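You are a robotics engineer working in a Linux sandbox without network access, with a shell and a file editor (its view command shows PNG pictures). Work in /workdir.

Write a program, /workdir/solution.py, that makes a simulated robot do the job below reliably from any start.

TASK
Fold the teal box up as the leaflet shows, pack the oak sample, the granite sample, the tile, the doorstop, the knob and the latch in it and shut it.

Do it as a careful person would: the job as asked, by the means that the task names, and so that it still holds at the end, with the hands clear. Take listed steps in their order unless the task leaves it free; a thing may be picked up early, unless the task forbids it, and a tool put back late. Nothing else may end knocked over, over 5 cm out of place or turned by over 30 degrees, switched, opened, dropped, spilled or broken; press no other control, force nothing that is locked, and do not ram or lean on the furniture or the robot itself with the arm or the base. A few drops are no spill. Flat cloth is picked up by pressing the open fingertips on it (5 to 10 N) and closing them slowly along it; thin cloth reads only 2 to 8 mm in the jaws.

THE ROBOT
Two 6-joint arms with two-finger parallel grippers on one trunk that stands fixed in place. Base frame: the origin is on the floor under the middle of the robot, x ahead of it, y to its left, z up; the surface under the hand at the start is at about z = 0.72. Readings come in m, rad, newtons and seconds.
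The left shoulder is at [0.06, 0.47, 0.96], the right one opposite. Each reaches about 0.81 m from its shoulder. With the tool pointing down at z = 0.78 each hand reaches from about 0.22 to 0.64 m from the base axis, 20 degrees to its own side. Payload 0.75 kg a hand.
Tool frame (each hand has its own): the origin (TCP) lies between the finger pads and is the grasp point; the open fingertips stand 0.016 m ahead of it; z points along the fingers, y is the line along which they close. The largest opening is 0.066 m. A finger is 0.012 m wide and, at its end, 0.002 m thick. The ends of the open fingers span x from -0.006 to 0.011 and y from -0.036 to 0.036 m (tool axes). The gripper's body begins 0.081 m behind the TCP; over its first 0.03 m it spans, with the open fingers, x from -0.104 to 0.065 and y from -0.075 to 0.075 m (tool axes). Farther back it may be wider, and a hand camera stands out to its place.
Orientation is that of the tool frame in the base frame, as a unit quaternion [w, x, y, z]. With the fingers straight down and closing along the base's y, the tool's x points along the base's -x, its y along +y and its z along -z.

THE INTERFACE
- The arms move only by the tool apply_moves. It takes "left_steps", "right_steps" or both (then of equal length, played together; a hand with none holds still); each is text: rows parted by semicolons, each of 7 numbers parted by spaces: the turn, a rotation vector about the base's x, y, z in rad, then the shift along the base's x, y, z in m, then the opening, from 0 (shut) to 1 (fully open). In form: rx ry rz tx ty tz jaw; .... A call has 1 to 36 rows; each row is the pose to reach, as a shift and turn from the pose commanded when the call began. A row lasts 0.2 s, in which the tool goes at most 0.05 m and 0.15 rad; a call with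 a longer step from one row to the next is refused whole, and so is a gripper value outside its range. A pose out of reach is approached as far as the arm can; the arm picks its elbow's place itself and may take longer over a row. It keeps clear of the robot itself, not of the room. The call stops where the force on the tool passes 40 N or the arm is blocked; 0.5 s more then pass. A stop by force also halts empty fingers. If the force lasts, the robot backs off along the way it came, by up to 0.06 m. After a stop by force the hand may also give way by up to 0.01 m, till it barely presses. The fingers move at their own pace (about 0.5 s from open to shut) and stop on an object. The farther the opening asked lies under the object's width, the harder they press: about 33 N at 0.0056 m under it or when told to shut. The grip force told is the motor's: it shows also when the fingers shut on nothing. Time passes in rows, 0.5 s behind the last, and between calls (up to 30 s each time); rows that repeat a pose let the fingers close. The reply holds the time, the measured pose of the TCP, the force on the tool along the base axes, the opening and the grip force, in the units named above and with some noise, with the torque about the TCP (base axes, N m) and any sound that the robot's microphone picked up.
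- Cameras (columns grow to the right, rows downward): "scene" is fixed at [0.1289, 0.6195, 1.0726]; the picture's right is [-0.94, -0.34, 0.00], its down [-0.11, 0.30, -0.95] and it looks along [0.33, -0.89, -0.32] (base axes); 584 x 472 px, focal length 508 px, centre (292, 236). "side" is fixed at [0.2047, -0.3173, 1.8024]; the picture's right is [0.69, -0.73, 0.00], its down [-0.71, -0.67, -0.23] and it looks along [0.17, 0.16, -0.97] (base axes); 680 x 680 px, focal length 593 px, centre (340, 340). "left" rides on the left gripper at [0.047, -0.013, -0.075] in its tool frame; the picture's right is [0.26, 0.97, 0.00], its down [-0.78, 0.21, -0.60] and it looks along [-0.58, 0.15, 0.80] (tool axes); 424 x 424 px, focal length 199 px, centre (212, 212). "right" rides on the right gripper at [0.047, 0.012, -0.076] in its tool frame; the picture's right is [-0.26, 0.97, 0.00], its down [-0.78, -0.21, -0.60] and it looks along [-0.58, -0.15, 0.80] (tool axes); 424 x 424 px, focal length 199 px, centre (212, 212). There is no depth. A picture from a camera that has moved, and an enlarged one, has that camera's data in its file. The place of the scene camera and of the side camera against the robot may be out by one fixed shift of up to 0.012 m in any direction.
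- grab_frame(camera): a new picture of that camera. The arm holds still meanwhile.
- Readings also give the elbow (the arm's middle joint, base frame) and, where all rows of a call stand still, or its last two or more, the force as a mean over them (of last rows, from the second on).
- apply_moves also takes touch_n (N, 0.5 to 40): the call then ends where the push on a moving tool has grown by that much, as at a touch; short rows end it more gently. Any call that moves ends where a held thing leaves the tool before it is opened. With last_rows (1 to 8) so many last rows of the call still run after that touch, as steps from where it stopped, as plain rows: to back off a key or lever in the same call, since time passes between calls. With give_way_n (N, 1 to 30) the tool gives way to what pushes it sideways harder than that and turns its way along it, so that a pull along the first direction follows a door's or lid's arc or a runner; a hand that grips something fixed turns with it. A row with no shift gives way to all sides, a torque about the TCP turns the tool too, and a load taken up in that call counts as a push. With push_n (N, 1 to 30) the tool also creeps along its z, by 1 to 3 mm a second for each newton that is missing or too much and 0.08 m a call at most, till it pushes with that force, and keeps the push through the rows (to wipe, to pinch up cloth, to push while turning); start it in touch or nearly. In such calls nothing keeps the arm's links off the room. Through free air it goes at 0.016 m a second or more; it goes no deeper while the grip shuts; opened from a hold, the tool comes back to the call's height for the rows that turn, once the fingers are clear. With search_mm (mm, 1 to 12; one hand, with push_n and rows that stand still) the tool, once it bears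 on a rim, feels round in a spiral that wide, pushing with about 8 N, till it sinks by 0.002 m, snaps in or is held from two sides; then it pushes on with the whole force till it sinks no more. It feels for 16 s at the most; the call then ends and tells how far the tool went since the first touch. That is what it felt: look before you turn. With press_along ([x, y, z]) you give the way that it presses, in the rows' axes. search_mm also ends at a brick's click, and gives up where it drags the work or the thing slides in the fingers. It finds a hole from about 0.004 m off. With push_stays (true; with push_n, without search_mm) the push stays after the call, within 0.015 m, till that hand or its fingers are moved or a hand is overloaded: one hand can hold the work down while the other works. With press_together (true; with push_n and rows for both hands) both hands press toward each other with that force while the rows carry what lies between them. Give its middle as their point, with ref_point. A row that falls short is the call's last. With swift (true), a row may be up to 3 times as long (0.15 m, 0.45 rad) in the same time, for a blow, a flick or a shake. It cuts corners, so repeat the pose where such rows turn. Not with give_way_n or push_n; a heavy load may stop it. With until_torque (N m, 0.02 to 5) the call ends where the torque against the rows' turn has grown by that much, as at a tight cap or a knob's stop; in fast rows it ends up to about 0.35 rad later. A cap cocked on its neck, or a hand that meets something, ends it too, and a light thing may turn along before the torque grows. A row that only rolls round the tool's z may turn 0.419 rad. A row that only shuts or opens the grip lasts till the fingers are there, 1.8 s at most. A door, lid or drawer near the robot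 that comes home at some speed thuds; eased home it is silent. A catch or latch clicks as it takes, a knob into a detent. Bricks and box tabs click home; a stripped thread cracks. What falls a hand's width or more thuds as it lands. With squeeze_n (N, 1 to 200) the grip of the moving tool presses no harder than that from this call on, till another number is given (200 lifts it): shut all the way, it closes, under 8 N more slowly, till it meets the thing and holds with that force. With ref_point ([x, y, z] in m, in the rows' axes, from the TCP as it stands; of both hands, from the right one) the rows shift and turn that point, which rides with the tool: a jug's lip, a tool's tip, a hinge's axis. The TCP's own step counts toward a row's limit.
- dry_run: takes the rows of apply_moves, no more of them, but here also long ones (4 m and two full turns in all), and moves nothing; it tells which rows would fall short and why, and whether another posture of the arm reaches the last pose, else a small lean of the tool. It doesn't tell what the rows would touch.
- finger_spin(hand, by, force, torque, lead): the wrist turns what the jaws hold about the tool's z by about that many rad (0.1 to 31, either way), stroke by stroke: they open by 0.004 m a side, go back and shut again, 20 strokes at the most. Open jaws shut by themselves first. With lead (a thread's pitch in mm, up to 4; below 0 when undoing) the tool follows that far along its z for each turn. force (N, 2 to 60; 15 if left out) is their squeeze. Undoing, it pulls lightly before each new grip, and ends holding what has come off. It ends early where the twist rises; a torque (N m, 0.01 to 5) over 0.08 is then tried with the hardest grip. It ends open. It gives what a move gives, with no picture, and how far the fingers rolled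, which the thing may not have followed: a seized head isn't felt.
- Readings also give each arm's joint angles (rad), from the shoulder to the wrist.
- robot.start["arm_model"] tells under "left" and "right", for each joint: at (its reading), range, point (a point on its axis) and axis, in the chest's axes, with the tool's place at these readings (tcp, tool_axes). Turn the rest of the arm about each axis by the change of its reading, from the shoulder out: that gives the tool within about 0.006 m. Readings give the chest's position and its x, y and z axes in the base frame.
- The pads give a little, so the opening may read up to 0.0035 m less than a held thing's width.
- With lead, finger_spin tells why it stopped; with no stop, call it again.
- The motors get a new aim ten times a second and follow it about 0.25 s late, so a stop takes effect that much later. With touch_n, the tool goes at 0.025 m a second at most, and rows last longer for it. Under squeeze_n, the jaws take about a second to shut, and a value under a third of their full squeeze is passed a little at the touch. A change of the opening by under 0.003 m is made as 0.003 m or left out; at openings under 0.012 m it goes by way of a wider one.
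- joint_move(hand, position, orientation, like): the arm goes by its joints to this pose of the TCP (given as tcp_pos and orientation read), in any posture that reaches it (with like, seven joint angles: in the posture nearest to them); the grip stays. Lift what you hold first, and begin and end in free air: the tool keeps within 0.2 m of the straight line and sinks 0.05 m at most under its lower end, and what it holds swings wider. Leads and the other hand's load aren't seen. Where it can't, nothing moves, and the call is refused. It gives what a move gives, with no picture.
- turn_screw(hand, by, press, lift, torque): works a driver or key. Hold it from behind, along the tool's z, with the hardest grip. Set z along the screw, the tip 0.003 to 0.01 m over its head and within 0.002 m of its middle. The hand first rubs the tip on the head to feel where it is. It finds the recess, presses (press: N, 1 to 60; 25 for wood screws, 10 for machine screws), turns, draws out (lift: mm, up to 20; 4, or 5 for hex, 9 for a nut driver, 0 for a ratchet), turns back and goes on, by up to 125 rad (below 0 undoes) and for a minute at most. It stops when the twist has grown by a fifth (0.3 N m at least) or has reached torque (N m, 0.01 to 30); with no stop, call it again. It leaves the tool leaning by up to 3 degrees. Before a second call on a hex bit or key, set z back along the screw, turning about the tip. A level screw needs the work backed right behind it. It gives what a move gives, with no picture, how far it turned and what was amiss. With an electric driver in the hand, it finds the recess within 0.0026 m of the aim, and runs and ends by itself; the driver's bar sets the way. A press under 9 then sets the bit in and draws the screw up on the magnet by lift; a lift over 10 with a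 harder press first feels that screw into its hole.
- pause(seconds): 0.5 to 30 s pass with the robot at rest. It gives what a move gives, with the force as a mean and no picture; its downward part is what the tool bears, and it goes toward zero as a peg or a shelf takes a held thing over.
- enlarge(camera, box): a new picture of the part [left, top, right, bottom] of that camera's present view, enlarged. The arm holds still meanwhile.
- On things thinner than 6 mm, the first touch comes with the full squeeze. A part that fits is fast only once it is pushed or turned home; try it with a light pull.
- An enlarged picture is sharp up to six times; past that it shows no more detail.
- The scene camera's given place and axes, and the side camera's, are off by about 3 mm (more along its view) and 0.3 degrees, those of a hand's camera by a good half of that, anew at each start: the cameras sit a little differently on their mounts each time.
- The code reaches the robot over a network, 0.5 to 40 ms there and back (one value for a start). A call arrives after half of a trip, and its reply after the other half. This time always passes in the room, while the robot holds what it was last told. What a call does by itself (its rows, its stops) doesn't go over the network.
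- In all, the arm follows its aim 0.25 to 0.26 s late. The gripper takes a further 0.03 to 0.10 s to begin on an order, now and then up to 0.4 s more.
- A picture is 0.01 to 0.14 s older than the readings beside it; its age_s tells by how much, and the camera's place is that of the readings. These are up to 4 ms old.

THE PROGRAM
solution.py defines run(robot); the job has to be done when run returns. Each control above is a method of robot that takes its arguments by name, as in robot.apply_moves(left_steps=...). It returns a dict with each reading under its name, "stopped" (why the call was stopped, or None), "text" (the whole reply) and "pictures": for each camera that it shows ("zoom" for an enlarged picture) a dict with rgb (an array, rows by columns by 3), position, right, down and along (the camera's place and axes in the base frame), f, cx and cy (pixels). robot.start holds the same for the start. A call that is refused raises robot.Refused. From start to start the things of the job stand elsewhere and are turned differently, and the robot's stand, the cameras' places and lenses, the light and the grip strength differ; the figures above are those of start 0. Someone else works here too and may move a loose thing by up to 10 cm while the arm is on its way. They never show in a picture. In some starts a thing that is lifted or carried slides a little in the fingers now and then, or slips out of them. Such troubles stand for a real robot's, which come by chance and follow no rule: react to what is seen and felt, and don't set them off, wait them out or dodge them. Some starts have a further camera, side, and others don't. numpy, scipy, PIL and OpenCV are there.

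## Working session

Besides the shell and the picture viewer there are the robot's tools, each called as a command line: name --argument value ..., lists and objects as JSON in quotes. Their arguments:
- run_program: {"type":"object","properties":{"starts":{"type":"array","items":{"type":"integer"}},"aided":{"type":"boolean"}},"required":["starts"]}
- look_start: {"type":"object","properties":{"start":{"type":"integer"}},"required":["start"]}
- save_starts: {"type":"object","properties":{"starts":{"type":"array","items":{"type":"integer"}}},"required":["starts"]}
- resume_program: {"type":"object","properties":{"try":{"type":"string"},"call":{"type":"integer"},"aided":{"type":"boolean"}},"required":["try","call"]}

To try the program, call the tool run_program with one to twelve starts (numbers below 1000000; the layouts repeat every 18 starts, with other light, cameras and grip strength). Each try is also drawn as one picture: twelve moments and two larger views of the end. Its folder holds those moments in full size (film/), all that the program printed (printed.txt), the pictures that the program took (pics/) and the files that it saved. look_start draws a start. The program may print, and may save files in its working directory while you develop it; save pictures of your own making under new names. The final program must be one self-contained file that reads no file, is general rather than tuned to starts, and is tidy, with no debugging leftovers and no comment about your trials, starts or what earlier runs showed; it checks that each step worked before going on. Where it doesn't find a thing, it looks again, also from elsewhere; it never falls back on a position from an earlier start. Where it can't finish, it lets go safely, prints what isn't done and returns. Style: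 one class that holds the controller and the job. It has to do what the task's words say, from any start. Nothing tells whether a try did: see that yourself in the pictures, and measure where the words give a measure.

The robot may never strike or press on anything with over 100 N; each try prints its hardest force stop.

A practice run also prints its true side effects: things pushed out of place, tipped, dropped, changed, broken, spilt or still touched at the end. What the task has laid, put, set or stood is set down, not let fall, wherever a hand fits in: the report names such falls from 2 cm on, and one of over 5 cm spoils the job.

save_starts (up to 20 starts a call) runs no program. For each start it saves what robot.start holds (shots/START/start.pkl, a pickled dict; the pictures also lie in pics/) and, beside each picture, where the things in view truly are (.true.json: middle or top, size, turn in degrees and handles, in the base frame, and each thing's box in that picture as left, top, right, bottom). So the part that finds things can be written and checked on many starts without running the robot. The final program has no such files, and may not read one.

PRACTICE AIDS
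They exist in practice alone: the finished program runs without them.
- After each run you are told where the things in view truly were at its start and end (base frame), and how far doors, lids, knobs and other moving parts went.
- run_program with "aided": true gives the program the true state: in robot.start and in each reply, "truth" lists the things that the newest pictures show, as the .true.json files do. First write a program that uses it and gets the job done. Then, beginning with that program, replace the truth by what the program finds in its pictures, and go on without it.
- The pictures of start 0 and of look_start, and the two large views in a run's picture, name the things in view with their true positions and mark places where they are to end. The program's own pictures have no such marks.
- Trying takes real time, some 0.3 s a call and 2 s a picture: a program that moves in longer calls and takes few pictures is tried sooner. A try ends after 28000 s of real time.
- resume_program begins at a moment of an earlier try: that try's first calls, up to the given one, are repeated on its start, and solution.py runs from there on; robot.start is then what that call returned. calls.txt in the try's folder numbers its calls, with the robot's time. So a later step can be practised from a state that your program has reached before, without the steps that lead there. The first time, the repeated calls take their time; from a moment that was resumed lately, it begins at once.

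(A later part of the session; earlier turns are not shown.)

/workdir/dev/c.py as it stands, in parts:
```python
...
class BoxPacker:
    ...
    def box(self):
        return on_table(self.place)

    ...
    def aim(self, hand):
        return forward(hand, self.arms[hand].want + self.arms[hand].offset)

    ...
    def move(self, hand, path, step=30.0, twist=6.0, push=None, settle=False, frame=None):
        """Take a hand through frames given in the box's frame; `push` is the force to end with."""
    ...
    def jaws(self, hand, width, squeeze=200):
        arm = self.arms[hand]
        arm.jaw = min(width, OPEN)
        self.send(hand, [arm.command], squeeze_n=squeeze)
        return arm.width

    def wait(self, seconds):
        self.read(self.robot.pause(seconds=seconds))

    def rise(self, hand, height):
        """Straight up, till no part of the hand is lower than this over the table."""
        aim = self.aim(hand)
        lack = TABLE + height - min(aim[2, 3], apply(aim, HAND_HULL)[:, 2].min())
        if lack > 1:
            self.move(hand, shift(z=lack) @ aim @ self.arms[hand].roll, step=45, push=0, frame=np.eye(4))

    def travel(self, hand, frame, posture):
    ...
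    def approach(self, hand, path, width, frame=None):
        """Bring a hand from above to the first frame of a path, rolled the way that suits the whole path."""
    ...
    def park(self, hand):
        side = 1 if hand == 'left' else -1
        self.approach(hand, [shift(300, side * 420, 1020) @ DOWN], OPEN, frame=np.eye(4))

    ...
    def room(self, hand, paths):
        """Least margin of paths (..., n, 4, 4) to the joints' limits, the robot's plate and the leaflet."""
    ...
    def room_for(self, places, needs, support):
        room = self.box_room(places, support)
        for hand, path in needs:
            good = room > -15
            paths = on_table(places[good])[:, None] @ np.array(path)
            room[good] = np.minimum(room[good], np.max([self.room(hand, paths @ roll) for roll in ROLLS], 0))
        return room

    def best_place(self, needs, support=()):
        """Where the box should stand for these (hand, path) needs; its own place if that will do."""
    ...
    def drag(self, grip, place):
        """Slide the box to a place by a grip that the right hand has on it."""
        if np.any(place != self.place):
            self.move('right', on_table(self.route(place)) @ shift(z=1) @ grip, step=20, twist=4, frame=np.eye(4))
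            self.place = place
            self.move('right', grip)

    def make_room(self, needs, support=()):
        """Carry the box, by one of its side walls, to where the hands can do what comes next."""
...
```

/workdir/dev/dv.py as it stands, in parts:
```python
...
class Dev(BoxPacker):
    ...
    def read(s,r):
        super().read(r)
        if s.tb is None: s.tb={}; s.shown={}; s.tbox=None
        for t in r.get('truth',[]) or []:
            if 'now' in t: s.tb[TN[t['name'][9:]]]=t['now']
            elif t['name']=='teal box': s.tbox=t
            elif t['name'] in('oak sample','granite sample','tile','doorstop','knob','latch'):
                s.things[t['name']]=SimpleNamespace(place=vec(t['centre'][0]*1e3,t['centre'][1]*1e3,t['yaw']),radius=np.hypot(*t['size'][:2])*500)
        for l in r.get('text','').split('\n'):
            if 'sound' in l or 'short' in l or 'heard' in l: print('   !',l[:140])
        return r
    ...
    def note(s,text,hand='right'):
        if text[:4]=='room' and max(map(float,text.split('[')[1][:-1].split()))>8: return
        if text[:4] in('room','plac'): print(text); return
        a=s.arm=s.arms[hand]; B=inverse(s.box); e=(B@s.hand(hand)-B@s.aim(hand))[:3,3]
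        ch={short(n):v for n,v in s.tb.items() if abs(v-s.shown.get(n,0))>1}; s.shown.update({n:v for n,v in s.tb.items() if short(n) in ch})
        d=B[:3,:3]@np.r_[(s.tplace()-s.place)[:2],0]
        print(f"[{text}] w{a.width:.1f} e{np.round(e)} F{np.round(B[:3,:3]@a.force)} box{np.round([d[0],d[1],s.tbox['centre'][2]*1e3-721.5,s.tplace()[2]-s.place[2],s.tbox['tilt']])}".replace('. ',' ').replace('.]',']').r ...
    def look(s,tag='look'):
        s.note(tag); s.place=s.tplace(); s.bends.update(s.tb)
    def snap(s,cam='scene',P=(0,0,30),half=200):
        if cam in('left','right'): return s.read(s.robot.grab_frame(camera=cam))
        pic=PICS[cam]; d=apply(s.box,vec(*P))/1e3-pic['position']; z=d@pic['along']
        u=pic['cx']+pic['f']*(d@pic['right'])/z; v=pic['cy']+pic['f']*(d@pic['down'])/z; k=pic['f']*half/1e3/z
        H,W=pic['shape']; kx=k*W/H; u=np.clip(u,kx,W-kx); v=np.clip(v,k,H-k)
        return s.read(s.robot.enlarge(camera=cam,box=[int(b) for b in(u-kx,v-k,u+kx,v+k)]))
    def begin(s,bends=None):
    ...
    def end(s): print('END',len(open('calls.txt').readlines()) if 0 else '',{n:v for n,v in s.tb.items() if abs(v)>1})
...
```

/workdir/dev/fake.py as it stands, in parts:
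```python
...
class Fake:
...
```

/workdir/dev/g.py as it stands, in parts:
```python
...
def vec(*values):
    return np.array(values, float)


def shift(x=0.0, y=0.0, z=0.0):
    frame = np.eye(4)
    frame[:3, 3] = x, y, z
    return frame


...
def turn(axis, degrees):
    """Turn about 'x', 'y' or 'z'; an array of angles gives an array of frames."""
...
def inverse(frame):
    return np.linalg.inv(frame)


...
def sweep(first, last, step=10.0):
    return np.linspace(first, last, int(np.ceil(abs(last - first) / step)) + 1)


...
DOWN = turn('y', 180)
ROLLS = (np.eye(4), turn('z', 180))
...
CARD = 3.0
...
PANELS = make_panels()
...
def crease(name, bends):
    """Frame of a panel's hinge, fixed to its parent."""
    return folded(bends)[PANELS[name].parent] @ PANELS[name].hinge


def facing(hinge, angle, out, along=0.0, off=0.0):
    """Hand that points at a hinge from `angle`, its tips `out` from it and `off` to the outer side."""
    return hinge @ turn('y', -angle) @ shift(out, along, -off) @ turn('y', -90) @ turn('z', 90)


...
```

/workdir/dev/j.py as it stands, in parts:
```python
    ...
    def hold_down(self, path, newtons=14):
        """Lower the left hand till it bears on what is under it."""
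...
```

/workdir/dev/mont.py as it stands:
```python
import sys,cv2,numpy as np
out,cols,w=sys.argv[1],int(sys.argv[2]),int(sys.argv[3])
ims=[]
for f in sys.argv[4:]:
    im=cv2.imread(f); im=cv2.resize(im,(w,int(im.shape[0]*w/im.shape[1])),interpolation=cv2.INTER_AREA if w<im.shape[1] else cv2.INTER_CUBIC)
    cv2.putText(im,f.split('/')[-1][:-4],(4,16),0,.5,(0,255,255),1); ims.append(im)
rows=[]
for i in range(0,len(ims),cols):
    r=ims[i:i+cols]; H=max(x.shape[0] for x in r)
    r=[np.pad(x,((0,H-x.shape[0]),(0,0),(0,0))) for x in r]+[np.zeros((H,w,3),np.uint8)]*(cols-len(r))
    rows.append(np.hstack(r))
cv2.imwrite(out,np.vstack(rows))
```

View /workdir/runs/035_start6/film.png

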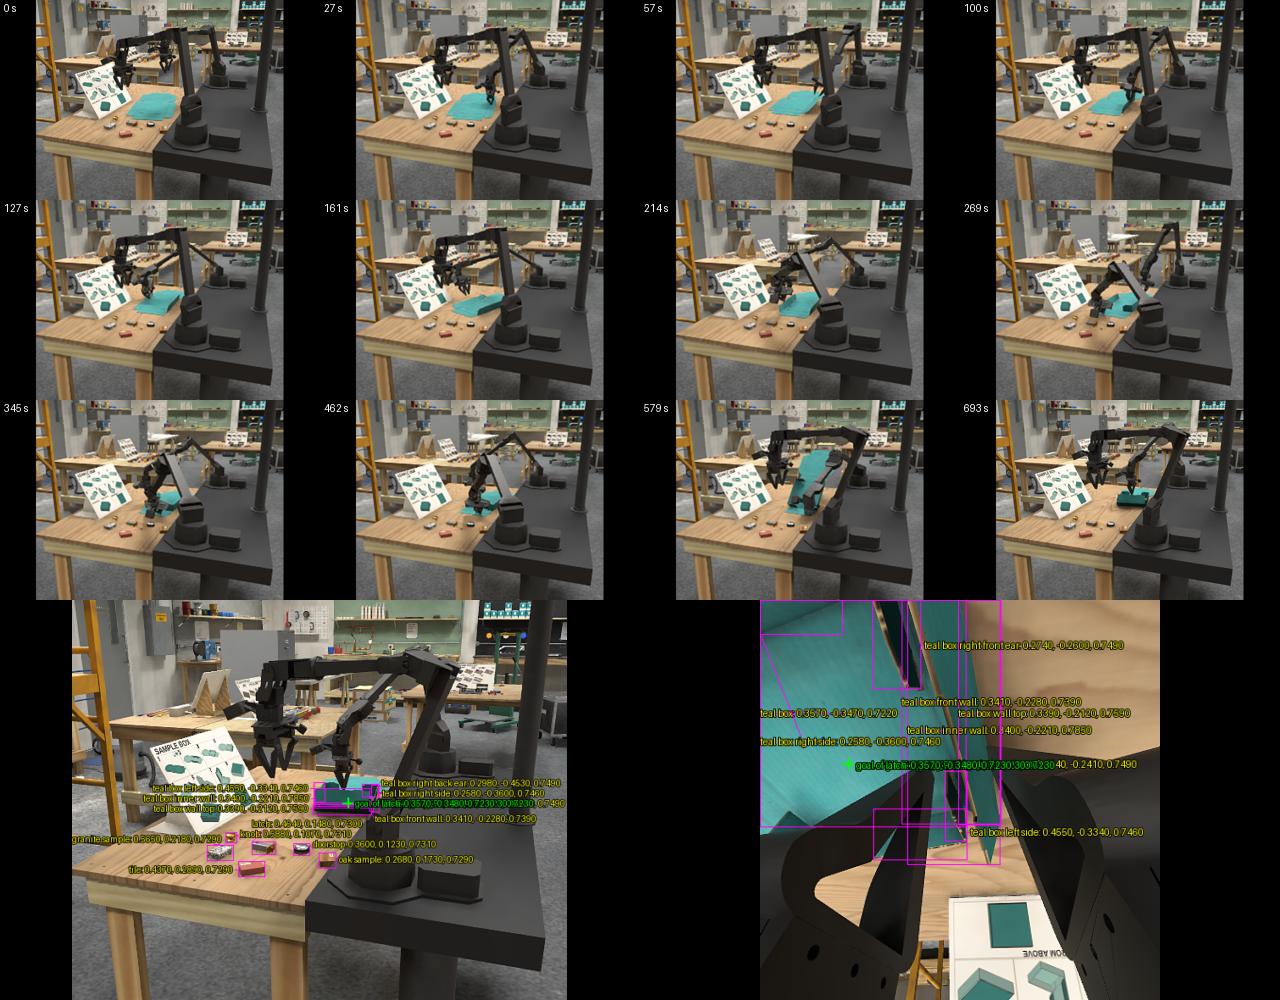

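```bash
cd /workdir
sed -n '300,375p' runs/035_start6/calls.txt | cut -c1-110; cat dev/fake.py dev/t1.py dev/mk
```

```text
300 551.3 s apply_moves
301 552.1 s apply_moves
302 552.8 s apply_moves
303 553.7 s apply_moves
304 554.6 s apply_moves
305 555.5 s apply_moves
306 556.2 s apply_moves
307 557.2 s apply_moves
308 558.1 s apply_moves
309 559.2 s apply_moves
310 562.9 s apply_moves
311 563.6 s apply_moves
312 565.0 s apply_moves
313 565.9 s apply_moves
314 568.5 s apply_moves
315 579.0 s pause
316 581.9 s apply_moves
317 582.9 s apply_moves
318 583.9 s apply_moves
319 586.2 s apply_moves
320 590.3 s apply_moves
321 591.0 s apply_moves
322 591.9 s apply_moves
323 592.9 s apply_moves
324 594.8 s apply_moves
325 595.5 s apply_moves
326 596.4 s apply_moves
327 597.4 s apply_moves
328 598.5 s apply_moves
329 602.0 s apply_moves
330 602.9 s apply_moves
331 603.6 s apply_moves
332 604.4 s apply_moves
333 605.9 s apply_moves
334 606.7 s apply_moves
335 607.4 s apply_moves
336 608.3 s apply_moves
337 609.7 s apply_moves
338 613.2 s apply_moves
339 628.7 s pause
340 631.8 s apply_moves
341 633.2 s apply_moves
342 634.3 s apply_moves
343 636.7 s apply_moves
344 637.9 s apply_moves
345 638.7 s apply_moves
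346 640.0 s apply_moves
347 640.7 s apply_moves
348 641.4 s apply_moves
349 642.3 s apply_moves
350 646.5 s apply_moves
351 662.0 s pause
352 664.7 s apply_moves
353 666.0 s apply_moves
354 667.0 s apply_moves
355 669.5 s apply_moves
356 671.2 s apply_moves
357 671.9 s apply_moves
358 672.6 s apply_moves
359 673.5 s apply_moves
360 674.8 s apply_moves
361 676.0 s apply_moves
362 677.1 s apply_moves
363 678.4 s apply_moves
364 679.6 s apply_moves
365 680.8 s apply_moves
366 680.8 s enlarge
367 680.9 s grab_frame
368 683.6 s apply_moves
369 686.0 s apply_moves
370 688.4 s apply_moves
371 690.8 s apply_moves
372 690.8 s enlarge
373 691.7 s apply_moves
374 692.8 s apply_moves
"""runs solution.py on a kinematic stand-in, to catch plain errors before a real run"""
import sys,pickle,numpy as np,time
exec(open('/workdir/solution.py').read())
class Fake:
    Refused=RuntimeError
    def __init__(s,st=6):
        s.start=pickle.load(open(f'/workdir/shots/{st}/start.pkl','rb')); s.r=dict(s.start); s.n=0
        s.start['truth']=[dict(name='teal box',centre=[.447,-.156,.7215],yaw=-170,tilt=0)]
        s.T={h:forward(h,np.delete(s.r[h+'_joint angles'],2)*JOINT_SIGN[h])@inverse(TIPS) for h in HANDS}; s.r['stopped']=None; s.r['text']=''
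    def set(s,h,T):
        q=nearest(backward(h,T@TIPS),np.delete(s.r[h+'_joint angles'],2)*JOINT_SIGN[h]); s.r[h+'_joint angles']=np.insert(q*JOINT_SIGN[h],2,0); s.T[h]=T
        if (q<JOINT_LOW).any() or (q>JOINT_HIGH).any(): print('LIMIT',h,q.round(2).tolist())
    def apply_moves(s,**k):
        s.n+=1
        for h in HANDS:
            if h+'_steps' in k:
                T0=s.T[h]
                for row in k[h+'_steps'].split(';'):
                    v=np.array(row.split(),float); T=spin(v[:3])@T0; T[:3,3]=T0[:3,3]+v[3:6]*1e3; s.set(h,T); s.r[h+'_width']=max(v[6]*.0659,.002)
        return dict(s.r)
    def joint_move(s,hand,position,orientation,like):
        T=np.eye(4); T[:3,:3]=Rotation.from_quat(np.roll(orientation,-1)).as_matrix(); T[:3,3]=np.array(position)*1e3; s.r[hand+'_joint angles']=like; s.set(hand,T); return dict(s.r)
    def pause(s,**k): return dict(s.r)
    grab_frame=enlarge=pause
exec(open('fake.py').read())
Dev.look=lambda s,tag='':None
on=Dev.note; Dev.note=lambda s,t,h='right': on(s,t) if t[:4] in('room','plac') else None
t=time.time(); f=Fake(); b=Dev(f); b.begin({'side-':82,'side+':82}); b.place=vec(393,-245,-5)
for e in PANELS:
    if 'ear' in e: b.bends[e]=88
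b.tilt_tray('front'); b.bends['front']=23; b.raise_front(); b.bends.update(front=50,rim=8,inner=8); b.curl_inner(); b.bends.update(front=50,rim=24,inner=24); b.roll_in(); print(f.n,time.time()-t)
for k in((50,48,120,66),(52,70,120,66),(54,90,120,66),(58,110,110,66),(65,125,95,66),(75,135,90,66),(90,180,90,10)): print(apply(b.rolling(*k),np.array([[0,-k[3]/2,0],[0,k[3]/2,0]]))[:,1:].round().tolist())
#!/bin/bash
cd /workdir/dev; cat "$@" > ../solution.py; python3 -m py_compile ../solution.py
```

```bash
cd /workdir/dev; cat > e24.py <<'E'
class X(Dev):
    @staticmethod
    def rolling(y, z, lean, width, aside):
        """The outer fingertip at (y, z), the hand leaning outward and to the near side."""
        return facing(shift(0, y, z) @ turn('y', -aside) @ turn('z', 90), 90 - lean, 0, off=-width / 2)
    def keys(s):
        f=s.bends['front']; on=lambda a,r=38:(101.5+r*np.cos(np.radians(a))+2*np.sin(np.radians(a)),1.5+r*np.sin(np.radians(a))-2*np.cos(np.radians(a)))
        return [(205,45,55,45),(*on(f),55,45),(*on((f+90)/2),52,45),(*on(91),45,45),(*on(91),25,48),(103,30,12,48),(104,20,8,42),(104,14,5,30),(103,14,3,16),(103,14,0,9)]
    def roll(s):
        anchor=shift(0,-15,CARD)@turn('x',28)@DOWN
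        apath=[shift(z=60)@anchor,anchor]
        best=None
        for aside in (0,15,30):
            path=[s.rolling(*k,aside) for k in s.keys()]
            needs=[('left',path),('right',apath)]
            p=s.best_place(needs); r=s.room_for(p[None],needs,())[0]
            if best is None or r>best[0]+8: best=(r,aside,path,needs)
        r,aside,path,needs=best; print('aside',aside)
        s.make_room(needs)
        s.approach('right',apath,0); s.move('right',shift(z=8)@anchor,settle=True); s.move('right',anchor,push=(0,4,-20)); s.note('anchor')
        s.approach('left',path,45); s.look()
        pushes=[0,0,(0,-8,4),(0,-17,0),(0,-15,-3),(0,-10,-8),(0,-4,-10),(0,0,-10),(0,0,-8),(0,0,-6)]
        for k,frame,push in list(zip(s.keys(),path,pushes))[1:]:
            s.arms['left'].jaw=k[3] if k[3]>10 else 0
            ok=s.move('left',frame,step=10,twist=4,push=push); s.note(str(np.round(k)),'left')
            if k[2] in(45,12,5,0): s.snap(P=(0,80,40),half=120)
            if not ok: break
        s.jaws('left',0); s.note('shut','left'); s.snap('left')
        s.jaws('left',30); s.note('open','left')
        s.move('left',shift(z=70)@path[-1],push=0); s.move('right',apath[0],push=0); s.look()
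def run(robot):
    b=X(robot); b.begin({'front ear-': 87, 'side-': 82.8, 'back ear-': 90, 'front ear+': 87.9, 'side+': 81.9,'back ear+':90,'front':43.7,'rim':12.7})
    b.roll(); b.end()
E
./mk g.py c.py j.py dv.py e24.py; cat > t1.py <<'E'
exec(open('fake.py').read())
Dev.look=lambda s,tag='':None
on=Dev.note; Dev.note=lambda s,t,h='right': on(s,t) if t[:4] in('room','plac') else None
t=time.time(); f=Fake(); run(f); print(f.n,time.time()-t)
E
python3 t1.py
```

```text
place [ 360. -100.  -16.] room 31 (here -43)
place [ 410. -120.   16.] room 29 (here -46)
place [ 450. -120.    0.] room 32 (here -55)
aside 0
place [ 360. -100.  -16.] room 31 (here -43)
room right [ 8. -8.]
END  {'front ear-': 87, 'side-': 82.8, 'back ear-': 90, 'front ear+': 87.9, 'side+': 81.9, 'back ear+': 90, 'front': 43.7, 'rim': 12.7}
32 3.0157034397125244
```

resume_program --try "runs/035_start6" --call 342 --aided true

```text
start 6: the program ran to its end; ended at 688 s after 44 calls; force stops 0; side effects: none; picture: runs/036_start6/film.png
truly, at the start (base frame, m): teal box middle [0.447, -0.156, 0.721], turned -170.0 degrees; oak sample middle [0.268, 0.173, 0.729], turned -67.0 degrees; teal box inside top [0.447, -0.158, 0.723], turned -170.0 degrees; granite sample middle [0.565, 0.218, 0.729], turned -100.0 degrees; tile middle [0.437, 0.289, 0.729], turned 39.0 degrees; doorstop middle [0.36, 0.123, 0.731], turned -65.0 degrees; knob middle [0.588, 0.107, 0.731], turned -72.0 degrees; latch middle [0.464, 0.148, 0.73], turned 172.0 degrees; teal box right front ear middle [0.306, -0.051, 0.721], turned to -0.0 degrees (shut 90.0, open 0.0); teal box right side middle [0.327, -0.177, 0.721], turned to 0.0 degrees (shut 90.0, open 0.0); teal box front wall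 middle [0.425, -0.032, 0.721], turned to -0.0 degrees (shut 90.0, open 0.0); teal box wall top middle [0.421, -0.004, 0.721], turned to -0.0 degrees (shut 90.0, open 0.0); teal box inner wall middle [0.416, 0.023, 0.721], turned to 0.0 degrees (shut 90.0, open 0.0); teal box right back ear middle [0.349, -0.301, 0.721], turned to 0.0 degrees (shut 90.0, open 0.0); teal box back wall middle [0.468, -0.281, 0.721], turned to -0.0 degrees (shut 90.0, open 0.0); teal box left front ear middle [0.544, -0.01, 0.721], turned to -0.0 degrees (shut 90.0, open 0.0)
truly, at the end (base frame, m): teal box middle [0.348, -0.102, 0.722], turned 165.0 degrees; oak sample middle [0.268, 0.173, 0.729], turned -67.0 degrees; teal box inside top [0.348, -0.104, 0.723], turned 165.0 degrees; granite sample middle [0.565, 0.218, 0.729], turned -100.0 degrees; tile middle [0.437, 0.289, 0.729], turned 39.0 degrees; doorstop middle [0.36, 0.123, 0.731], turned -65.0 degrees; knob middle [0.588, 0.107, 0.731], turned -72.0 degrees; latch middle [0.464, 0.148, 0.73], turned 172.0 degrees; teal box inner wall middle [0.375, -0.006, 0.784], turned to 1.3 degrees (shut 90.0, open 0.0); teal box wall top middle [0.38, 0.015, 0.767], turned to 79.6 degrees (shut 90.0, open 0.0); teal box front wall middle [0.378, 0.007, 0.743], turned to 61.8 degrees (shut 90.0, open 0.0); teal box left front ear middle [0.449, -0.033, 0.755], turned to 100.6 degrees (shut 90.0, open 0.0); teal box right front ear middle [0.296, 0.008, 0.755], turned to 100.5 degrees (shut 90.0, open 0.0); teal box left back ear middle [0.401, -0.218, 0.755], turned to 89.9 degrees (shut 90.0, open 0.0); teal box left side middle [0.451, -0.13, 0.744], turned to 67.2 degrees (shut 90.0, open 0.0); teal box right back ear middle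 [0.245, -0.176, 0.755], turned to 90.0 degrees (shut 90.0, open 0.0)
truly, parts that move: teal box right front ear turns from 90 (shut) to 0 (open) degrees: -0 at the start, -0 to 171.9 on the way, 100.5 at the end; teal box right side turns from 90 (shut) to 0 (open) degrees: 0 at the start, 0 to 83.4 on the way, 66.8 at the end; teal box front wall turns from 90 (shut) to 0 (open) degrees: -0 at the start, -0.1 to 116.1 on the way, 61.8 at the end; teal box wall top turns from 90 (shut) to 0 (open) degrees: -0 at the start, -0.1 to 142.4 on the way, 79.6 at the end; teal box inner wall turns from 90 (shut) to 0 (open) degrees: 0 at the start, -1.3 to 12.1 on the way, 1.3 at the end; teal box right back ear turns from 90 (shut) to 0 (open) degrees: 0 at the start, 0 to 158 on the way, 90 at the end; teal box back wall turns from 90 (shut) to 0 (open) degrees: -0 at the start, -0.5 to 0.1 on the way, 0 at the end; teal box left front ear turns from 90 (shut) to 0 (open) degrees: -0 at the start, -0 to 171.9 on the way, 100.6 at the end
place [ 350. -100.  -16.] room 30 (here -52)
place [ 330. -160.    8.] room 30 (here -45)
place [ 340. -180.   -8.] room 28 (here -52)
aside 0
place [ 350. -100.  -16.] room 30 (here -52)
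[look] w19.7 e[-0 1 -1] F[ 0 0 -3] box[-0 -3 0 1 0] {}
[anchor] w0.0 e[-1 -1 -1] F[ -4 -11 24] box[-0 1 -0 0 0] {}
[look] w0.0 e[-1 -0 -0] F[-3 -9 25] box[-0 1 -0 0 0] {}
[[131 26 55 45]] w44.6 e[ 6 6 -2] F[-5 4 3] box[ 0 0 -0 0 0] {front 83.7, rim 14.1}
[[118 36 52 45]] w44.6 e[ 8 -6 13] F[-1 4 -3] box[ 0 0 -0 0 0] {fear- 106.1, fear+ 105.2, front 92.6, rim 24.0, inner 6.6}
[[103 40 45 45]] w45.1 e[ 8 -8 16] F[-1 8 -2] box[ 0 0 -0 0 0] {side- 72.2, fear+ 149.0, side+ 72.2, front 102.3}
[[103 40 25 48]] w48.6 e[ 9 -11 17] F[-3 8 9] box[ 0 0 -0 0 0] {side- 67.3, fear+ 151.1, side+ 67.3, front 105.9, rim 36.1, inner 11.5}
[[103 30 12 48]] w48.1 e[ 8 -15 25] F[-3 8 22] box[ 0 0 -0 0 0] {fear- 152.6, side- 63.2, fear+ 152.7, side+ 63.2, front 108.9, rim 46.5}
[[104 20  8 42]] w42.7 e[ 2 -9 5] F[ 1 0 10] box[ 0 0 -0 0 0] {fear- 171.9, side- 53.5, fear+ 171.9, side+ 53.5, front 116.1, rim 96.1, inner 10.4}
[[104 14  5 30]] w33.2 e[ 1 -9 12] F[-7 6 22] box[ 0 0 -0 0 0] {side- 61.7, side+ 61.8, front 108.8, rim 118.3, inner 4.1}
[[103 14  3 16]] w25.9 e[ 1 -10 16] F[-10  8 25] box[ 0 0 -0 0 0] {fear- 170.4, side- 64.2, fear+ 170.4, side+ 64.5, front 101.5, rim 131.8, inner 0.2}
[[103 14  0  9]] w23.8 e[ 1 -12 16] F[-10  7 23] box[ 0 0 -0 0 0] {front 98.8, rim 136.5, inner -1.2}
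[shut] w23.8 e[ 1 -12 16] F[-10  8 22] box[ 0 0 -0 0 0] {}
[open] w30.2 e[-4 -9 2] F[-2 -1 7] box[-0 1 -0 0 0] {fear- 165.4, fear+ 165.5, front 86.3, rim 142.4, inner 7.4}
[look] w0.0 e[-1 1 -0] F[-1 -1 -4] box[-1 -0 0 0 0] {fear- 100.5, side- 66.8, fear+ 100.6, side+ 67.2, front 61.8, rim 79.6, inner 1.3}
END  {'front ear-': 100.5, 'side-': 66.8, 'back ear-': 90.0, 'front ear+': 100.6, 'side+': 67.2, 'back ear+': 89.9, 'front': 61.8, 'rim': 79.6, 'inner': 1.3}
```

```bash
cd /workdir
cd dev; python3 - <<'E'
s=open('e24.py').read()
s=s.replace("return [(205,45,55,45),(*on(f),55,45),(*on((f+90)/2),52,45),(*on(91),45,45),(*on(91),25,48),(103,30,12,48),(104,20,8,42),(104,14,5,30),(103,14,3,16),(103,14,0,9)]",
"return [(190,35,55,50),(125,33,55,50),(*on(87),55,50),(*on(87),35,48),(*on(87),15,48),(105,28,10,46),(105,20,8,40),(104,14,5,30),(103,14,3,16),(103,14,0,9)]")
s=s.replace("pushes=[0,0,(0,-8,4),(0,-17,0),(0,-15,-3),(0,-10,-8),(0,-4,-10),(0,0,-10),(0,0,-8),(0,0,-6)]","pushes=[0,0,(0,-3,0),(0,-2,-2),(0,0,-4),(0,0,-5),(0,0,-5),(0,0,-5),(0,0,-5),(0,0,-5)]")
s=s.replace("push=(0,4,-20)","push=(0,0,-15)").replace("'front':43.7,'rim':12.7","'front':37.8,'rim':55.2").replace("if k[2] in(45,12,5,0)","if k[2] in(35,10,5,0)").replace("path,45)","path,50)")
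open('e24.py','w').write(s)
E
./mk g.py c.py j.py dv.py e24.py
```

```text
(no output)
```

resume_program --try "runs/035_start6" --call 354 --aided true

```text
start 6: the program ran to its end; ended at 717 s after 37 calls; force stops 0; side effects: none; picture: runs/037_start6/film.png
truly, at the start (base frame, m): teal box middle [0.447, -0.156, 0.721], turned -170.0 degrees; oak sample middle [0.268, 0.173, 0.729], turned -67.0 degrees; teal box inside top [0.447, -0.158, 0.723], turned -170.0 degrees; granite sample middle [0.565, 0.218, 0.729], turned -100.0 degrees; tile middle [0.437, 0.289, 0.729], turned 39.0 degrees; doorstop middle [0.36, 0.123, 0.731], turned -65.0 degrees; knob middle [0.588, 0.107, 0.731], turned -72.0 degrees; latch middle [0.464, 0.148, 0.73], turned 172.0 degrees; teal box right front ear middle [0.306, -0.051, 0.721], turned to -0.0 degrees (shut 90.0, open 0.0); teal box right side middle [0.327, -0.177, 0.721], turned to 0.0 degrees (shut 90.0, open 0.0); teal box front wall middle [0.425, -0.032, 0.721], turned to -0.0 degrees (shut 90.0, open 0.0); teal box wall top middle [0.421, -0.004, 0.721], turned to -0.0 degrees (shut 90.0, open 0.0); teal box inner wall middle [0.416, 0.023, 0.721], turned to 0.0 degrees (shut 90.0, open 0.0); teal box right back ear middle [0.349, -0.301, 0.721], turned to 0.0 degrees (shut 90.0, open 0.0); teal box back wall middle [0.468, -0.281, 0.721], turned to -0.0 degrees (shut 90.0, open 0.0); teal box left front ear middle [0.544, -0.01, 0.721], turned to -0.0 degrees (shut 90.0, open 0.0)
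truly, at the end (base frame, m): teal box middle [0.348, -0.101, 0.721], turned 164.0 degrees; oak sample middle [0.268, 0.173, 0.729], turned -67.0 degrees; teal box inside top [0.347, -0.102, 0.723], turned 164.0 degrees; granite sample middle [0.565, 0.218, 0.729], turned -100.0 degrees; tile middle [0.437, 0.289, 0.729], turned 39.0 degrees; doorstop middle [0.36, 0.123, 0.731], turned -65.0 degrees; knob middle [0.588, 0.107, 0.731], turned -72.0 degrees; latch middle [0.464, 0.148, 0.73], turned 172.0 degrees; teal box wall top middle [0.375, -0.006, 0.771], turned to 80.4 degrees (shut 90.0, open 0.0); teal box inner wall middle [0.374, -0.009, 0.748], turned to 98.6 degrees (shut 90.0, open 0.0); teal box front wall middle [0.376, -0.003, 0.746], turned to 89.5 degrees (shut 90.0, open 0.0); teal box left front ear middle [0.44, -0.024, 0.747], turned to 89.6 degrees (shut 90.0, open 0.0); teal box right front ear middle [0.309, 0.013, 0.747], turned to 89.6 degrees (shut 90.0, open 0.0); teal box left side middle [0.441, -0.127, 0.746], turned to 88.7 degrees (shut 90.0, open 0.0); teal box right side middle [0.254, -0.074, 0.746], turned to 88.7 degrees (shut 90.0, open 0.0); teal box left back ear middle [0.388, -0.214, 0.747], turned to 89.9 degrees (shut 90.0, open 0.0)
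truly, parts that move: teal box right front ear turns from 90 (shut) to 0 (open) degrees: -0 at the start, -0 to 105.9 on the way, 89.6 at the end; teal box right side turns from 90 (shut) to 0 (open) degrees: 0 at the start, 0 to 91.6 on the way, 88.7 at the end; teal box front wall turns from 90 (shut) to 0 (open) degrees: -0 at the start, -0 to 91.1 on the way, 89.5 at the end; teal box wall top turns from 90 (shut) to 0 (open) degrees: -0 at the start, -0 to 103.6 on the way, 80.4 at the end; teal box inner wall turns from 90 (shut) to 0 (open) degrees: 0 at the start, 0 to 108.1 on the way, 98.6 at the end; teal box right back ear turns from 90 (shut) to 0 (open) degrees: 0 at the start, 0 to 90 on the way, 90 at the end; teal box back wall turns from 90 (shut) to 0 (open) degrees: -0 at the start, -0.2 to 0.1 on the way, 0 at the end; teal box left front ear turns from 90 (shut) to 0 (open) degrees: -0 at the start, -0 to 107.8 on the way, 89.6 at the end
place [ 350. -100.  -16.] room 32 (here -43)
place [ 330. -160.    8.] room 30 (here -46)
place [ 330. -180.   -8.] room 30 (here -53)
aside 0
place [ 350. -100.  -16.] room 32 (here -43)
[look] w19.7 e[-0 -2 -1] F[-0 0 -3] box[-1 -0 0 0 0] {}
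[anchor] w0.0 e[0 1 0] F[-3 -5 21] box[-0 1 -0 0 0] {}
[look] w0.0 e[ 0 0 -1] F[-3 -7 22] box[-0 1 -0 0 0] {}
[[125 33 55 50]] w49.7 e[4 4 0] F[-5 3 2] box[ 0 0 -0 0 0] {front 65.0, rim 70.6}
[[105 39 55 50]] w50.2 e[ 5 6 -1] F[-6 6 3] box[ 0 0 -0 0 0] {front 78.5, rim 62.4, inner 1.6}
[[105 39 35 48]] w47.3 e[6 2 2] F[-4 4 4] box[ 0 0 -0 0 0] {fear- 99.8, side- 83.3, fear+ 101.3, side+ 82.8, front 87.2, rim 71.8, inner 4.2}
[[105 39 15 48]] w47.5 e[6 2 2] F[-4 3 5] box[ 0 0 -0 0 0] {fear- 105.9, side- 90.7, fear+ 107.8, side+ 90.9, front 90.8, rim 89.1, inner 7.1}
[[105 28 10 46]] w46.4 e[ 6 2 14] F[-12 12 21] box[ 0 0 -0 0 0] {rim 87.8, inner 13.0}
[[105 20  8 40]] w40.8 e[ 7 -3 23] F[-15 14 28] box[ 0 0 -0 0 0] {fear+ 106.5, rim 85.4, inner 18.1}
[[104 14  5 30]] w30.2 e[ 2 -1 1] F[-0 -1 5] box[ 0 0 -0 0 0] {fear- 89.5, fear+ 89.5, front 88.6, rim 97.5, inner 55.2}
[[103 14  3 16]] w23.2 e[ 2 -5 1] F[-3 1 3] box[ 0 0 -0 0 0] {rim 95.0, inner 65.0}
[[103 14  0  9]] w8.4 e[ 2 -1 2] F[-4 4 9] box[ 0 0 -0 0 0] {side- 88.4, side+ 88.4, front 89.9, rim 72.1, inner 108.1}
[shut] w8.4 e[ 2 -1 2] F[ 0 -0 9] box[ 0 0 -0 0 0] {}
[open] w30.5 e[ 1 -0 1] F[ 4 -3 1] box[ 0 0 -0 0 0] {rim 79.1, inner 100.0}
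[look] w0.0 e[-1 0 -0] F[-0 -1 -3] box[-0 -2 -0 0 0] {rim 80.4, inner 98.6}
END  {'front ear-': 89.6, 'side-': 88.7, 'back ear-': 90.0, 'front ear+': 89.6, 'side+': 88.7, 'back ear+': 89.9, 'front': 89.5, 'rim': 80.4, 'inner': 98.6}
```

```bash
cd /workdir; python3 dev/mont.py m.png 3 440 runs/037_start6/pics/*zoom.png runs/037_start6/pics/*left.png; ls runs/037_start6 runs/037_start6/pics | tail -30; tail -3 runs/037_start6/calls.txt; grep -i click -r runs/037_start6 --include=*.txt | head
```

```text
runs/037_start6:
calls.txt
film
film.png
pics
printed.txt
solution.py

runs/037_start6/pics:
427_zoom.json
427_zoom.png
430_zoom.json
430_zoom.png
433_zoom.json
433_zoom.png
436_zoom.json
436_zoom.png
438_left.json
438_left.png
389 715.0 s apply_moves
390 716.1 s apply_moves
391 717.2 s apply_moves
```

View /workdir/m.png

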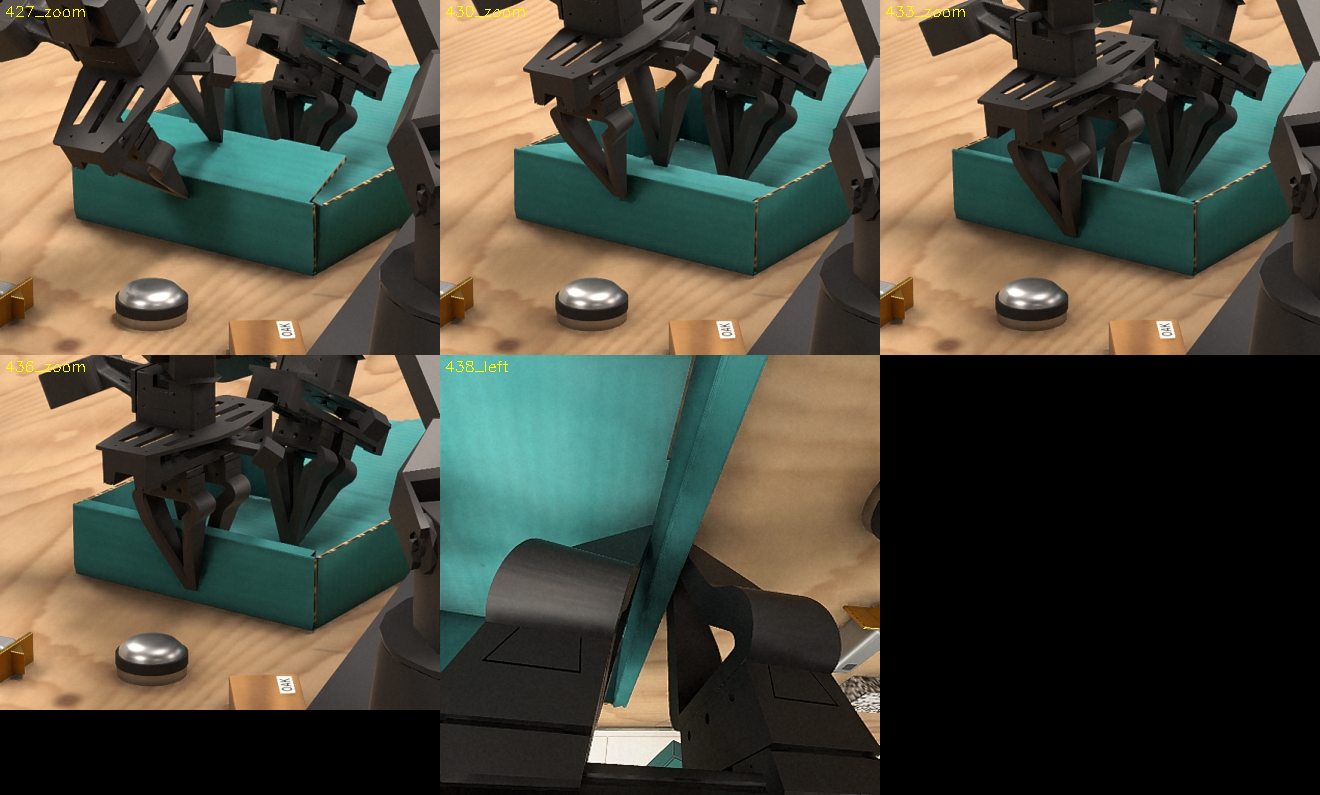

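```bash
cd /workdir
cd dev; sed -i "s/if 'sound' in l or 'short' in l or 'heard' in l/if any(w in l for w in('sound','short','heard','click','micro','thud'))/" dv.py
cat > e25.py <<'E'
class X(Dev):
    def fg(s,name,angle,out,along,slant,bends=None):
        return facing(crease(name,bends or s.bends),angle,out,along)@turn('y',slant)
    def lid_jobs(s,bends):
        jobs={}
        for name in('wing+','wing-'):
            h=crease(name,bends); up=np.sign(h[2,1])
            jobs[name]=[[s.fg(name,0,26,up*56,-up*g,bends)@shift(z=-45)]+[s.fg(name,a,26,up*56,-up*g,bends) for a in sweep(0,150)] for g in(85,65,45)]
        jobs['tuck']=[[s.fg('tuck',0,20,0,g,bends)@shift(z=-45)]+[s.fg('tuck',a,20,0,g,bends) for a in sweep(0,140)] for g in(0,)]
        return jobs
    anchor=[shift(0,20,CARD+z)@turn('x',-28)@DOWN for z in(70,0)]
    def tilt(s,top=80):
        hinge=PANELS['back'].hinge; grip=facing(shift(0,98.1,1.5)@turn('z',90),90,28)
        path=[grip@shift(z=-55)]+[hinge@turn('y',a)@inverse(hinge)@grip for a in sweep(0,top)]
        nb={**s.bends,'back':38}; jobs=s.lid_jobs(nb)
        here=s.best_place([('right',path)],('back',))
        old=s.bends; s.bends=nb
        there=s.best_place([('left',s.anchor),('right',jobs['wing+'][1]),('right',jobs['wing-'][1]),('right',jobs['tuck'][0])]); s.bends=old
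        s.approach('right',path[:2],30); s.move('right',grip,settle=True); s.jaws('right',0); s.note('grip')
        s.drag(grip,here)
        s.move('right',path[2:],push=5); s.note('tilted'); s.wait(15); s.move('right',path[:0:-1],push=0); s.note('down')
        s.drag(grip,there)
        s.jaws('right',30); s.move('right',path[0]); s.look()
    def bend(s,name,hold=15):
        paths=s.lid_jobs(s.bends)[name]
        rooms=[max(s.room('right',s.box@np.array(p)@r) for r in ROLLS) for p in paths]; print(name,np.round(rooms)); k=int(np.argmax(np.minimum(rooms,15)))
        path=paths[k]
        s.approach('right',path,26); s.move('right',path[1],step=15,settle=True); s.jaws('right',0); s.note('grip')
        s.move('right',path[2:],twist=7); s.note('over'); s.snap(P=(0,-150,100)); s.wait(hold)
        s.move('right',path[-2:8:-1],twist=7); s.jaws('right',18); s.move('right',path[9]@shift(z=-45)); s.look()
def run(robot):
    b=X(robot); b.begin({'front ear-': 89.6, 'side-': 88.7, 'back ear-': 90.0, 'front ear+': 89.6, 'side+': 88.7, 'back ear+': 89.9, 'front': 89.5, 'rim': 80.4, 'inner': 98.6})
    b.park('left'); b.tilt(); b.hold_down(b.anchor); b.look()
    for n in('wing+','wing-','tuck'): b.bend(n)
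    b.end()
E
./mk g.py c.py j.py dv.py e25.py; cat > t1.py <<'E'
exec(open('fake.py').read())
def lk(s,tag=''):
    if s.bends['front']>80: s.bends['back']=38
Dev.look=lk
Dev.tplace=lambda s:vec(348,-101,-16)
on=Dev.note; Dev.note=lambda s,t,h='right': on(s,t) if t[:4] in('room','plac') else None
t=time.time(); f=Fake(); run(f); print(f.n,time.time()-t)
b=X(f); b.bends['back']=38
for n,j in b.lid_jobs(b.bends).items(): print(n,j[0][1][:3,3].round(),j[0][1][:3,2].round(2))
E
python3 t1.py
```

```text
place [ 348. -101.  -16.] room 24 (here 24)
place [ 410. -100.    0.] room 19 (here -36)
wing+ [ 42.  19. -45.]
LIMIT right [0.91, 1.1, 0.2, 0.02, 1.84, 0.93]
LIMIT right [0.91, 1.0, 0.29, 0.02, 1.82, 0.93]
LIMIT right [0.91, 1.0, 0.2, 0.02, 1.89, 0.93]
LIMIT right [0.88, 0.97, 0.27, 0.05, 1.87, 0.99]
LIMIT right [0.84, 0.97, 0.28, 0.08, 1.87, 1.05]
wing- [ 40.  22. -50.]
tuck [19.]
END  {'front ear-': 89.6, 'side-': 88.7, 'back ear-': 90.0, 'front ear+': 89.6, 'side+': 88.7, 'back ear+': 89.9, 'front': 89.5, 'rim': 80.4, 'inner': 98.6}
67 1.6296863555908203
wing+ [ 117. -267.  130.] [-0.1  0.8 -0.6]
wing- [-117. -267.  130.] [ 0.1  0.8 -0.6]
tuck [  -0. -308.  162.] [-0.   0.8 -0.6]
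```

```bash
cd /workdir/dev; python3 - <<'E'
s=open('c.py').read()
s=s.replace("""        if lack > 1:
            self.move(hand, shift(z=lack) @ aim @ self.arms[hand].roll, step=45, push=0, frame=np.eye(4))
""","""        while lack > 1 and self.room(hand, shift(z=lack) @ aim[None]) < 0:
            lack -= 10
        if lack > 1:
            self.move(hand, shift(z=lack) @ aim @ self.arms[hand].roll, step=45, push=0, frame=np.eye(4))
""")
open('c.py','w').write(s)
E
./mk g.py c.py j.py dv.py e25.py; python3 t1.py
```

```text
place [ 348. -101.  -16.] room 24 (here 24)
place [ 410. -100.    0.] room 19 (here -36)
wing+ [ 42.  19. -45.]
wing- [ 40.  22. -50.]
tuck [19.]
END  {'front ear-': 89.6, 'side-': 88.7, 'back ear-': 90.0, 'front ear+': 89.6, 'side+': 88.7, 'back ear+': 89.9, 'front': 89.5, 'rim': 80.4, 'inner': 98.6}
67 1.5916287899017334
wing+ [ 117. -267.  130.] [-0.1  0.8 -0.6]
wing- [-117. -267.  130.] [ 0.1  0.8 -0.6]
tuck [  -0. -308.  162.] [-0.   0.8 -0.6]
```

resume_program --try "runs/037_start6" --call 391 --aided true

```text
start 6: the program ran to its end; ended at 898 s after 91 calls; force stops 0; side effects: none; picture: runs/038_start6/film.png
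truly, at the start (base frame, m): teal box middle [0.447, -0.156, 0.721], turned -170.0 degrees; oak sample middle [0.268, 0.173, 0.729], turned -67.0 degrees; teal box inside top [0.447, -0.158, 0.723], turned -170.0 degrees; granite sample middle [0.565, 0.218, 0.729], turned -100.0 degrees; tile middle [0.437, 0.289, 0.729], turned 39.0 degrees; doorstop middle [0.36, 0.123, 0.731], turned -65.0 degrees; knob middle [0.588, 0.107, 0.731], turned -72.0 degrees; latch middle [0.464, 0.148, 0.73], turned 172.0 degrees; teal box right front ear middle [0.306, -0.051, 0.721], turned to -0.0 degrees (shut 90.0, open 0.0); teal box right side middle [0.327, -0.177, 0.721], turned to 0.0 degrees (shut 90.0, open 0.0); teal box front wall middle [0.425, -0.032, 0.721], turned to -0.0 degrees (shut 90.0, open 0.0); teal box wall top middle [0.421, -0.004, 0.721], turned to -0.0 degrees (shut 90.0, open 0.0); teal box inner wall middle [0.416, 0.023, 0.721], turned to 0.0 degrees (shut 90.0, open 0.0); teal box right back ear middle [0.349, -0.301, 0.721], turned to 0.0 degrees (shut 90.0, open 0.0); teal box back wall middle [0.468, -0.281, 0.721], turned to -0.0 degrees (shut 90.0, open 0.0); teal box left front ear middle [0.544, -0.01, 0.721], turned to -0.0 degrees (shut 90.0, open 0.0)
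truly, at the end (base frame, m): teal box middle [0.392, -0.086, 0.721], turned -178.0 degrees; oak sample middle [0.268, 0.173, 0.729], turned -67.0 degrees; teal box inside top [0.392, -0.088, 0.723], turned -178.0 degrees; granite sample middle [0.565, 0.218, 0.729], turned -100.0 degrees; tile middle [0.437, 0.289, 0.729], turned 39.0 degrees; doorstop middle [0.36, 0.123, 0.731], turned -65.0 degrees; knob middle [0.588, 0.107, 0.731], turned -72.0 degrees; latch middle [0.464, 0.148, 0.73], turned 172.0 degrees; teal box lid flap middle [0.402, -0.418, 0.81], turned to 80.5 degrees (shut 90.0, open 0.0); teal box lid middle [0.399, -0.327, 0.763], turned to -2.1 degrees (shut 90.0, open 0.0); teal box right lid wing middle [0.301, -0.328, 0.782], turned to 73.1 degrees (shut 90.0, open 0.0); teal box left lid wing middle [0.51, -0.327, 0.764], turned to 0.3 degrees (shut 90.0, open 0.0); teal box back wall middle [0.396, -0.211, 0.729], turned to 18.1 degrees (shut 90.0, open 0.0); teal box wall top middle [0.39, 0.012, 0.771], turned to 80.8 degrees (shut 90.0, open 0.0); teal box left back ear middle [0.465, -0.183, 0.747], turned to 89.9 degrees (shut 90.0, open 0.0); teal box right back ear middle [0.326, -0.186, 0.747], turned to 90.0 degrees (shut 90.0, open 0.0)
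truly, parts that move: teal box right front ear turns from 90 (shut) to 0 (open) degrees: -0 at the start, -0 to 105.9 on the way, 89.6 at the end; teal box right side turns from 90 (shut) to 0 (open) degrees: 0 at the start, 0 to 91.6 on the way, 88.9 at the end; teal box front wall turns from 90 (shut) to 0 (open) degrees: -0 at the start, -0 to 91.1 on the way, 89.5 at the end; teal box wall top turns from 90 (shut) to 0 (open) degrees: -0 at the start, -0 to 97.5 on the way, 80.8 at the end; teal box inner wall turns from 90 (shut) to 0 (open) degrees: 0 at the start, 0 to 108.1 on the way, 98.2 at the end; teal box right back ear turns from 90 (shut) to 0 (open) degrees: 0 at the start, 0 to 90 on the way, 90 at the end; teal box back wall turns from 90 (shut) to 0 (open) degrees: -0 at the start, -0.2 to 74.5 on the way, 18.1 at the end; teal box left front ear turns from 90 (shut) to 0 (open) degrees: -0 at the start, -0 to 107.8 on the way, 89.6 at the end
8. -101.  -16.] room 24 (here 24)
place [ 410. -100.    0.] room 19 (here -36)
   ! heard: click, click
[grip] w8.4 e[1 1 4] F[ 1 3 -0] box[-0 1 0 0 0] {inner 100.1}
[tilted] w8.9 e[ 3 0 -0] F[1 2 6] box[ -2 -89 98  1 74] {back 74.3}
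[down] w8.4 e[-1 2 4] F[-3 -8 4] box[-4 1 -0 -1 0] {}
[look] w30.5 e[1 1 4] F[-0 1 -3] box[-3 3 -0 -1 0] {inner 98.2}
   ! left hand out of reach, approached as far as the arm can: row 12 (row 12: the arm would meet the other arm; short by 0.016 m and 0.017 rad)
   ! left hand out of reach, approached as far as the arm can: row 3 (row 3: the arm would meet the other arm; short by 0.029 m and 0.017 rad)
   ! left hand out of reach, approached as far as the arm can: row 1 (row 1: the arm would meet the other arm; short by 0.011 m and 0.017 rad)
   ! left hand out of reach, approached as far as the arm can: row 1 (row 1: the arm would meet the other arm; short by 0.009 m and 0.017 rad)
   ! left hand out of reach, approached as far as the arm can: row 1 (row 1: the arm would meet the other arm; short by 0.009 m and 0.0 rad)
   ! left hand out of reach, approached as far as the arm can: row 1 (row 1: the arm would meet the other arm; short by 0.004 m and 0.0 rad)
[held at -28] w0.0 e[ 29 91 314] F[ 5 -4 1] box[ 0 0 -0 0 0] {}
[look] w30.5 e[ 3 1 11] F[ 2 4 -0] box[ 0 0 -0 0 0] {}
wing+ [ 59. -10. -25.]
   ! right hand out of reach, approached as far as the arm can: row 1 (row 1: the arm would meet the other arm; short by 0.043 m and 0.0 rad)
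   ! right hand out of reach, approached as far as the arm can: row 1 (row 1: the arm would meet the other arm; short by 0.038 m and 0.035 rad)
[grip] w0.0 e[-1 0 -1] F[-3 -3 0] box[ 0 0 -0 0 0] {back 16.1, lid -3.2}
[over] w0.0 e[0 1 2] F[6 3 1] box[ 0 0 -0 0 0] {}
[look] w18.1 e[-1 -0 2] F[ 2 -0 -2] box[ 0 0 -0 0 0] {}
wing- [ 14. -31. -58.]
[grip] w1.9 e[-0 -1 2] F[ 2 -9 14] box[0 0 0 0 0] {}
[over] w2.4 e[-2 5 -1] F[-2 1 3] box[ 8 8 42 -2 17] {lid 1.4, tuck -11.7, wing- 136.8}
[look] w17.8 e[ 1 -0 -1] F[-1 0 -4] box[-6 11 -0 2 0] {back 17.5, lid -3.2, tuck -1.5, wing- 73.1}
tuck [48.]
[grip] w1.9 e[-2 -0 -1] F[-2 1 2] box[0 0 0 0 0] {}
[over] w1.9 e[-2 2 -2] F[-4 -3 2] box[-6 4 4 1 2] {lid -0.8, tuck 138.6}
[look] w17.8 e[-1 2 -1] F[-0 0 -4] box[-9 0 -0 1 0] {lid -2.1, tuck 80.5}
END  {'front ear-': 89.6, 'side-': 88.9, 'back ear-': 90.0, 'front ear+': 89.6, 'side+': 88.9, 'back ear+': 89.9, 'front': 89.5, 'rim': 80.8, 'inner': 98.2, 'back': 18.1, 'lid': -2.1, 'tuck': 80.5, 'wing-': 73.1}
```

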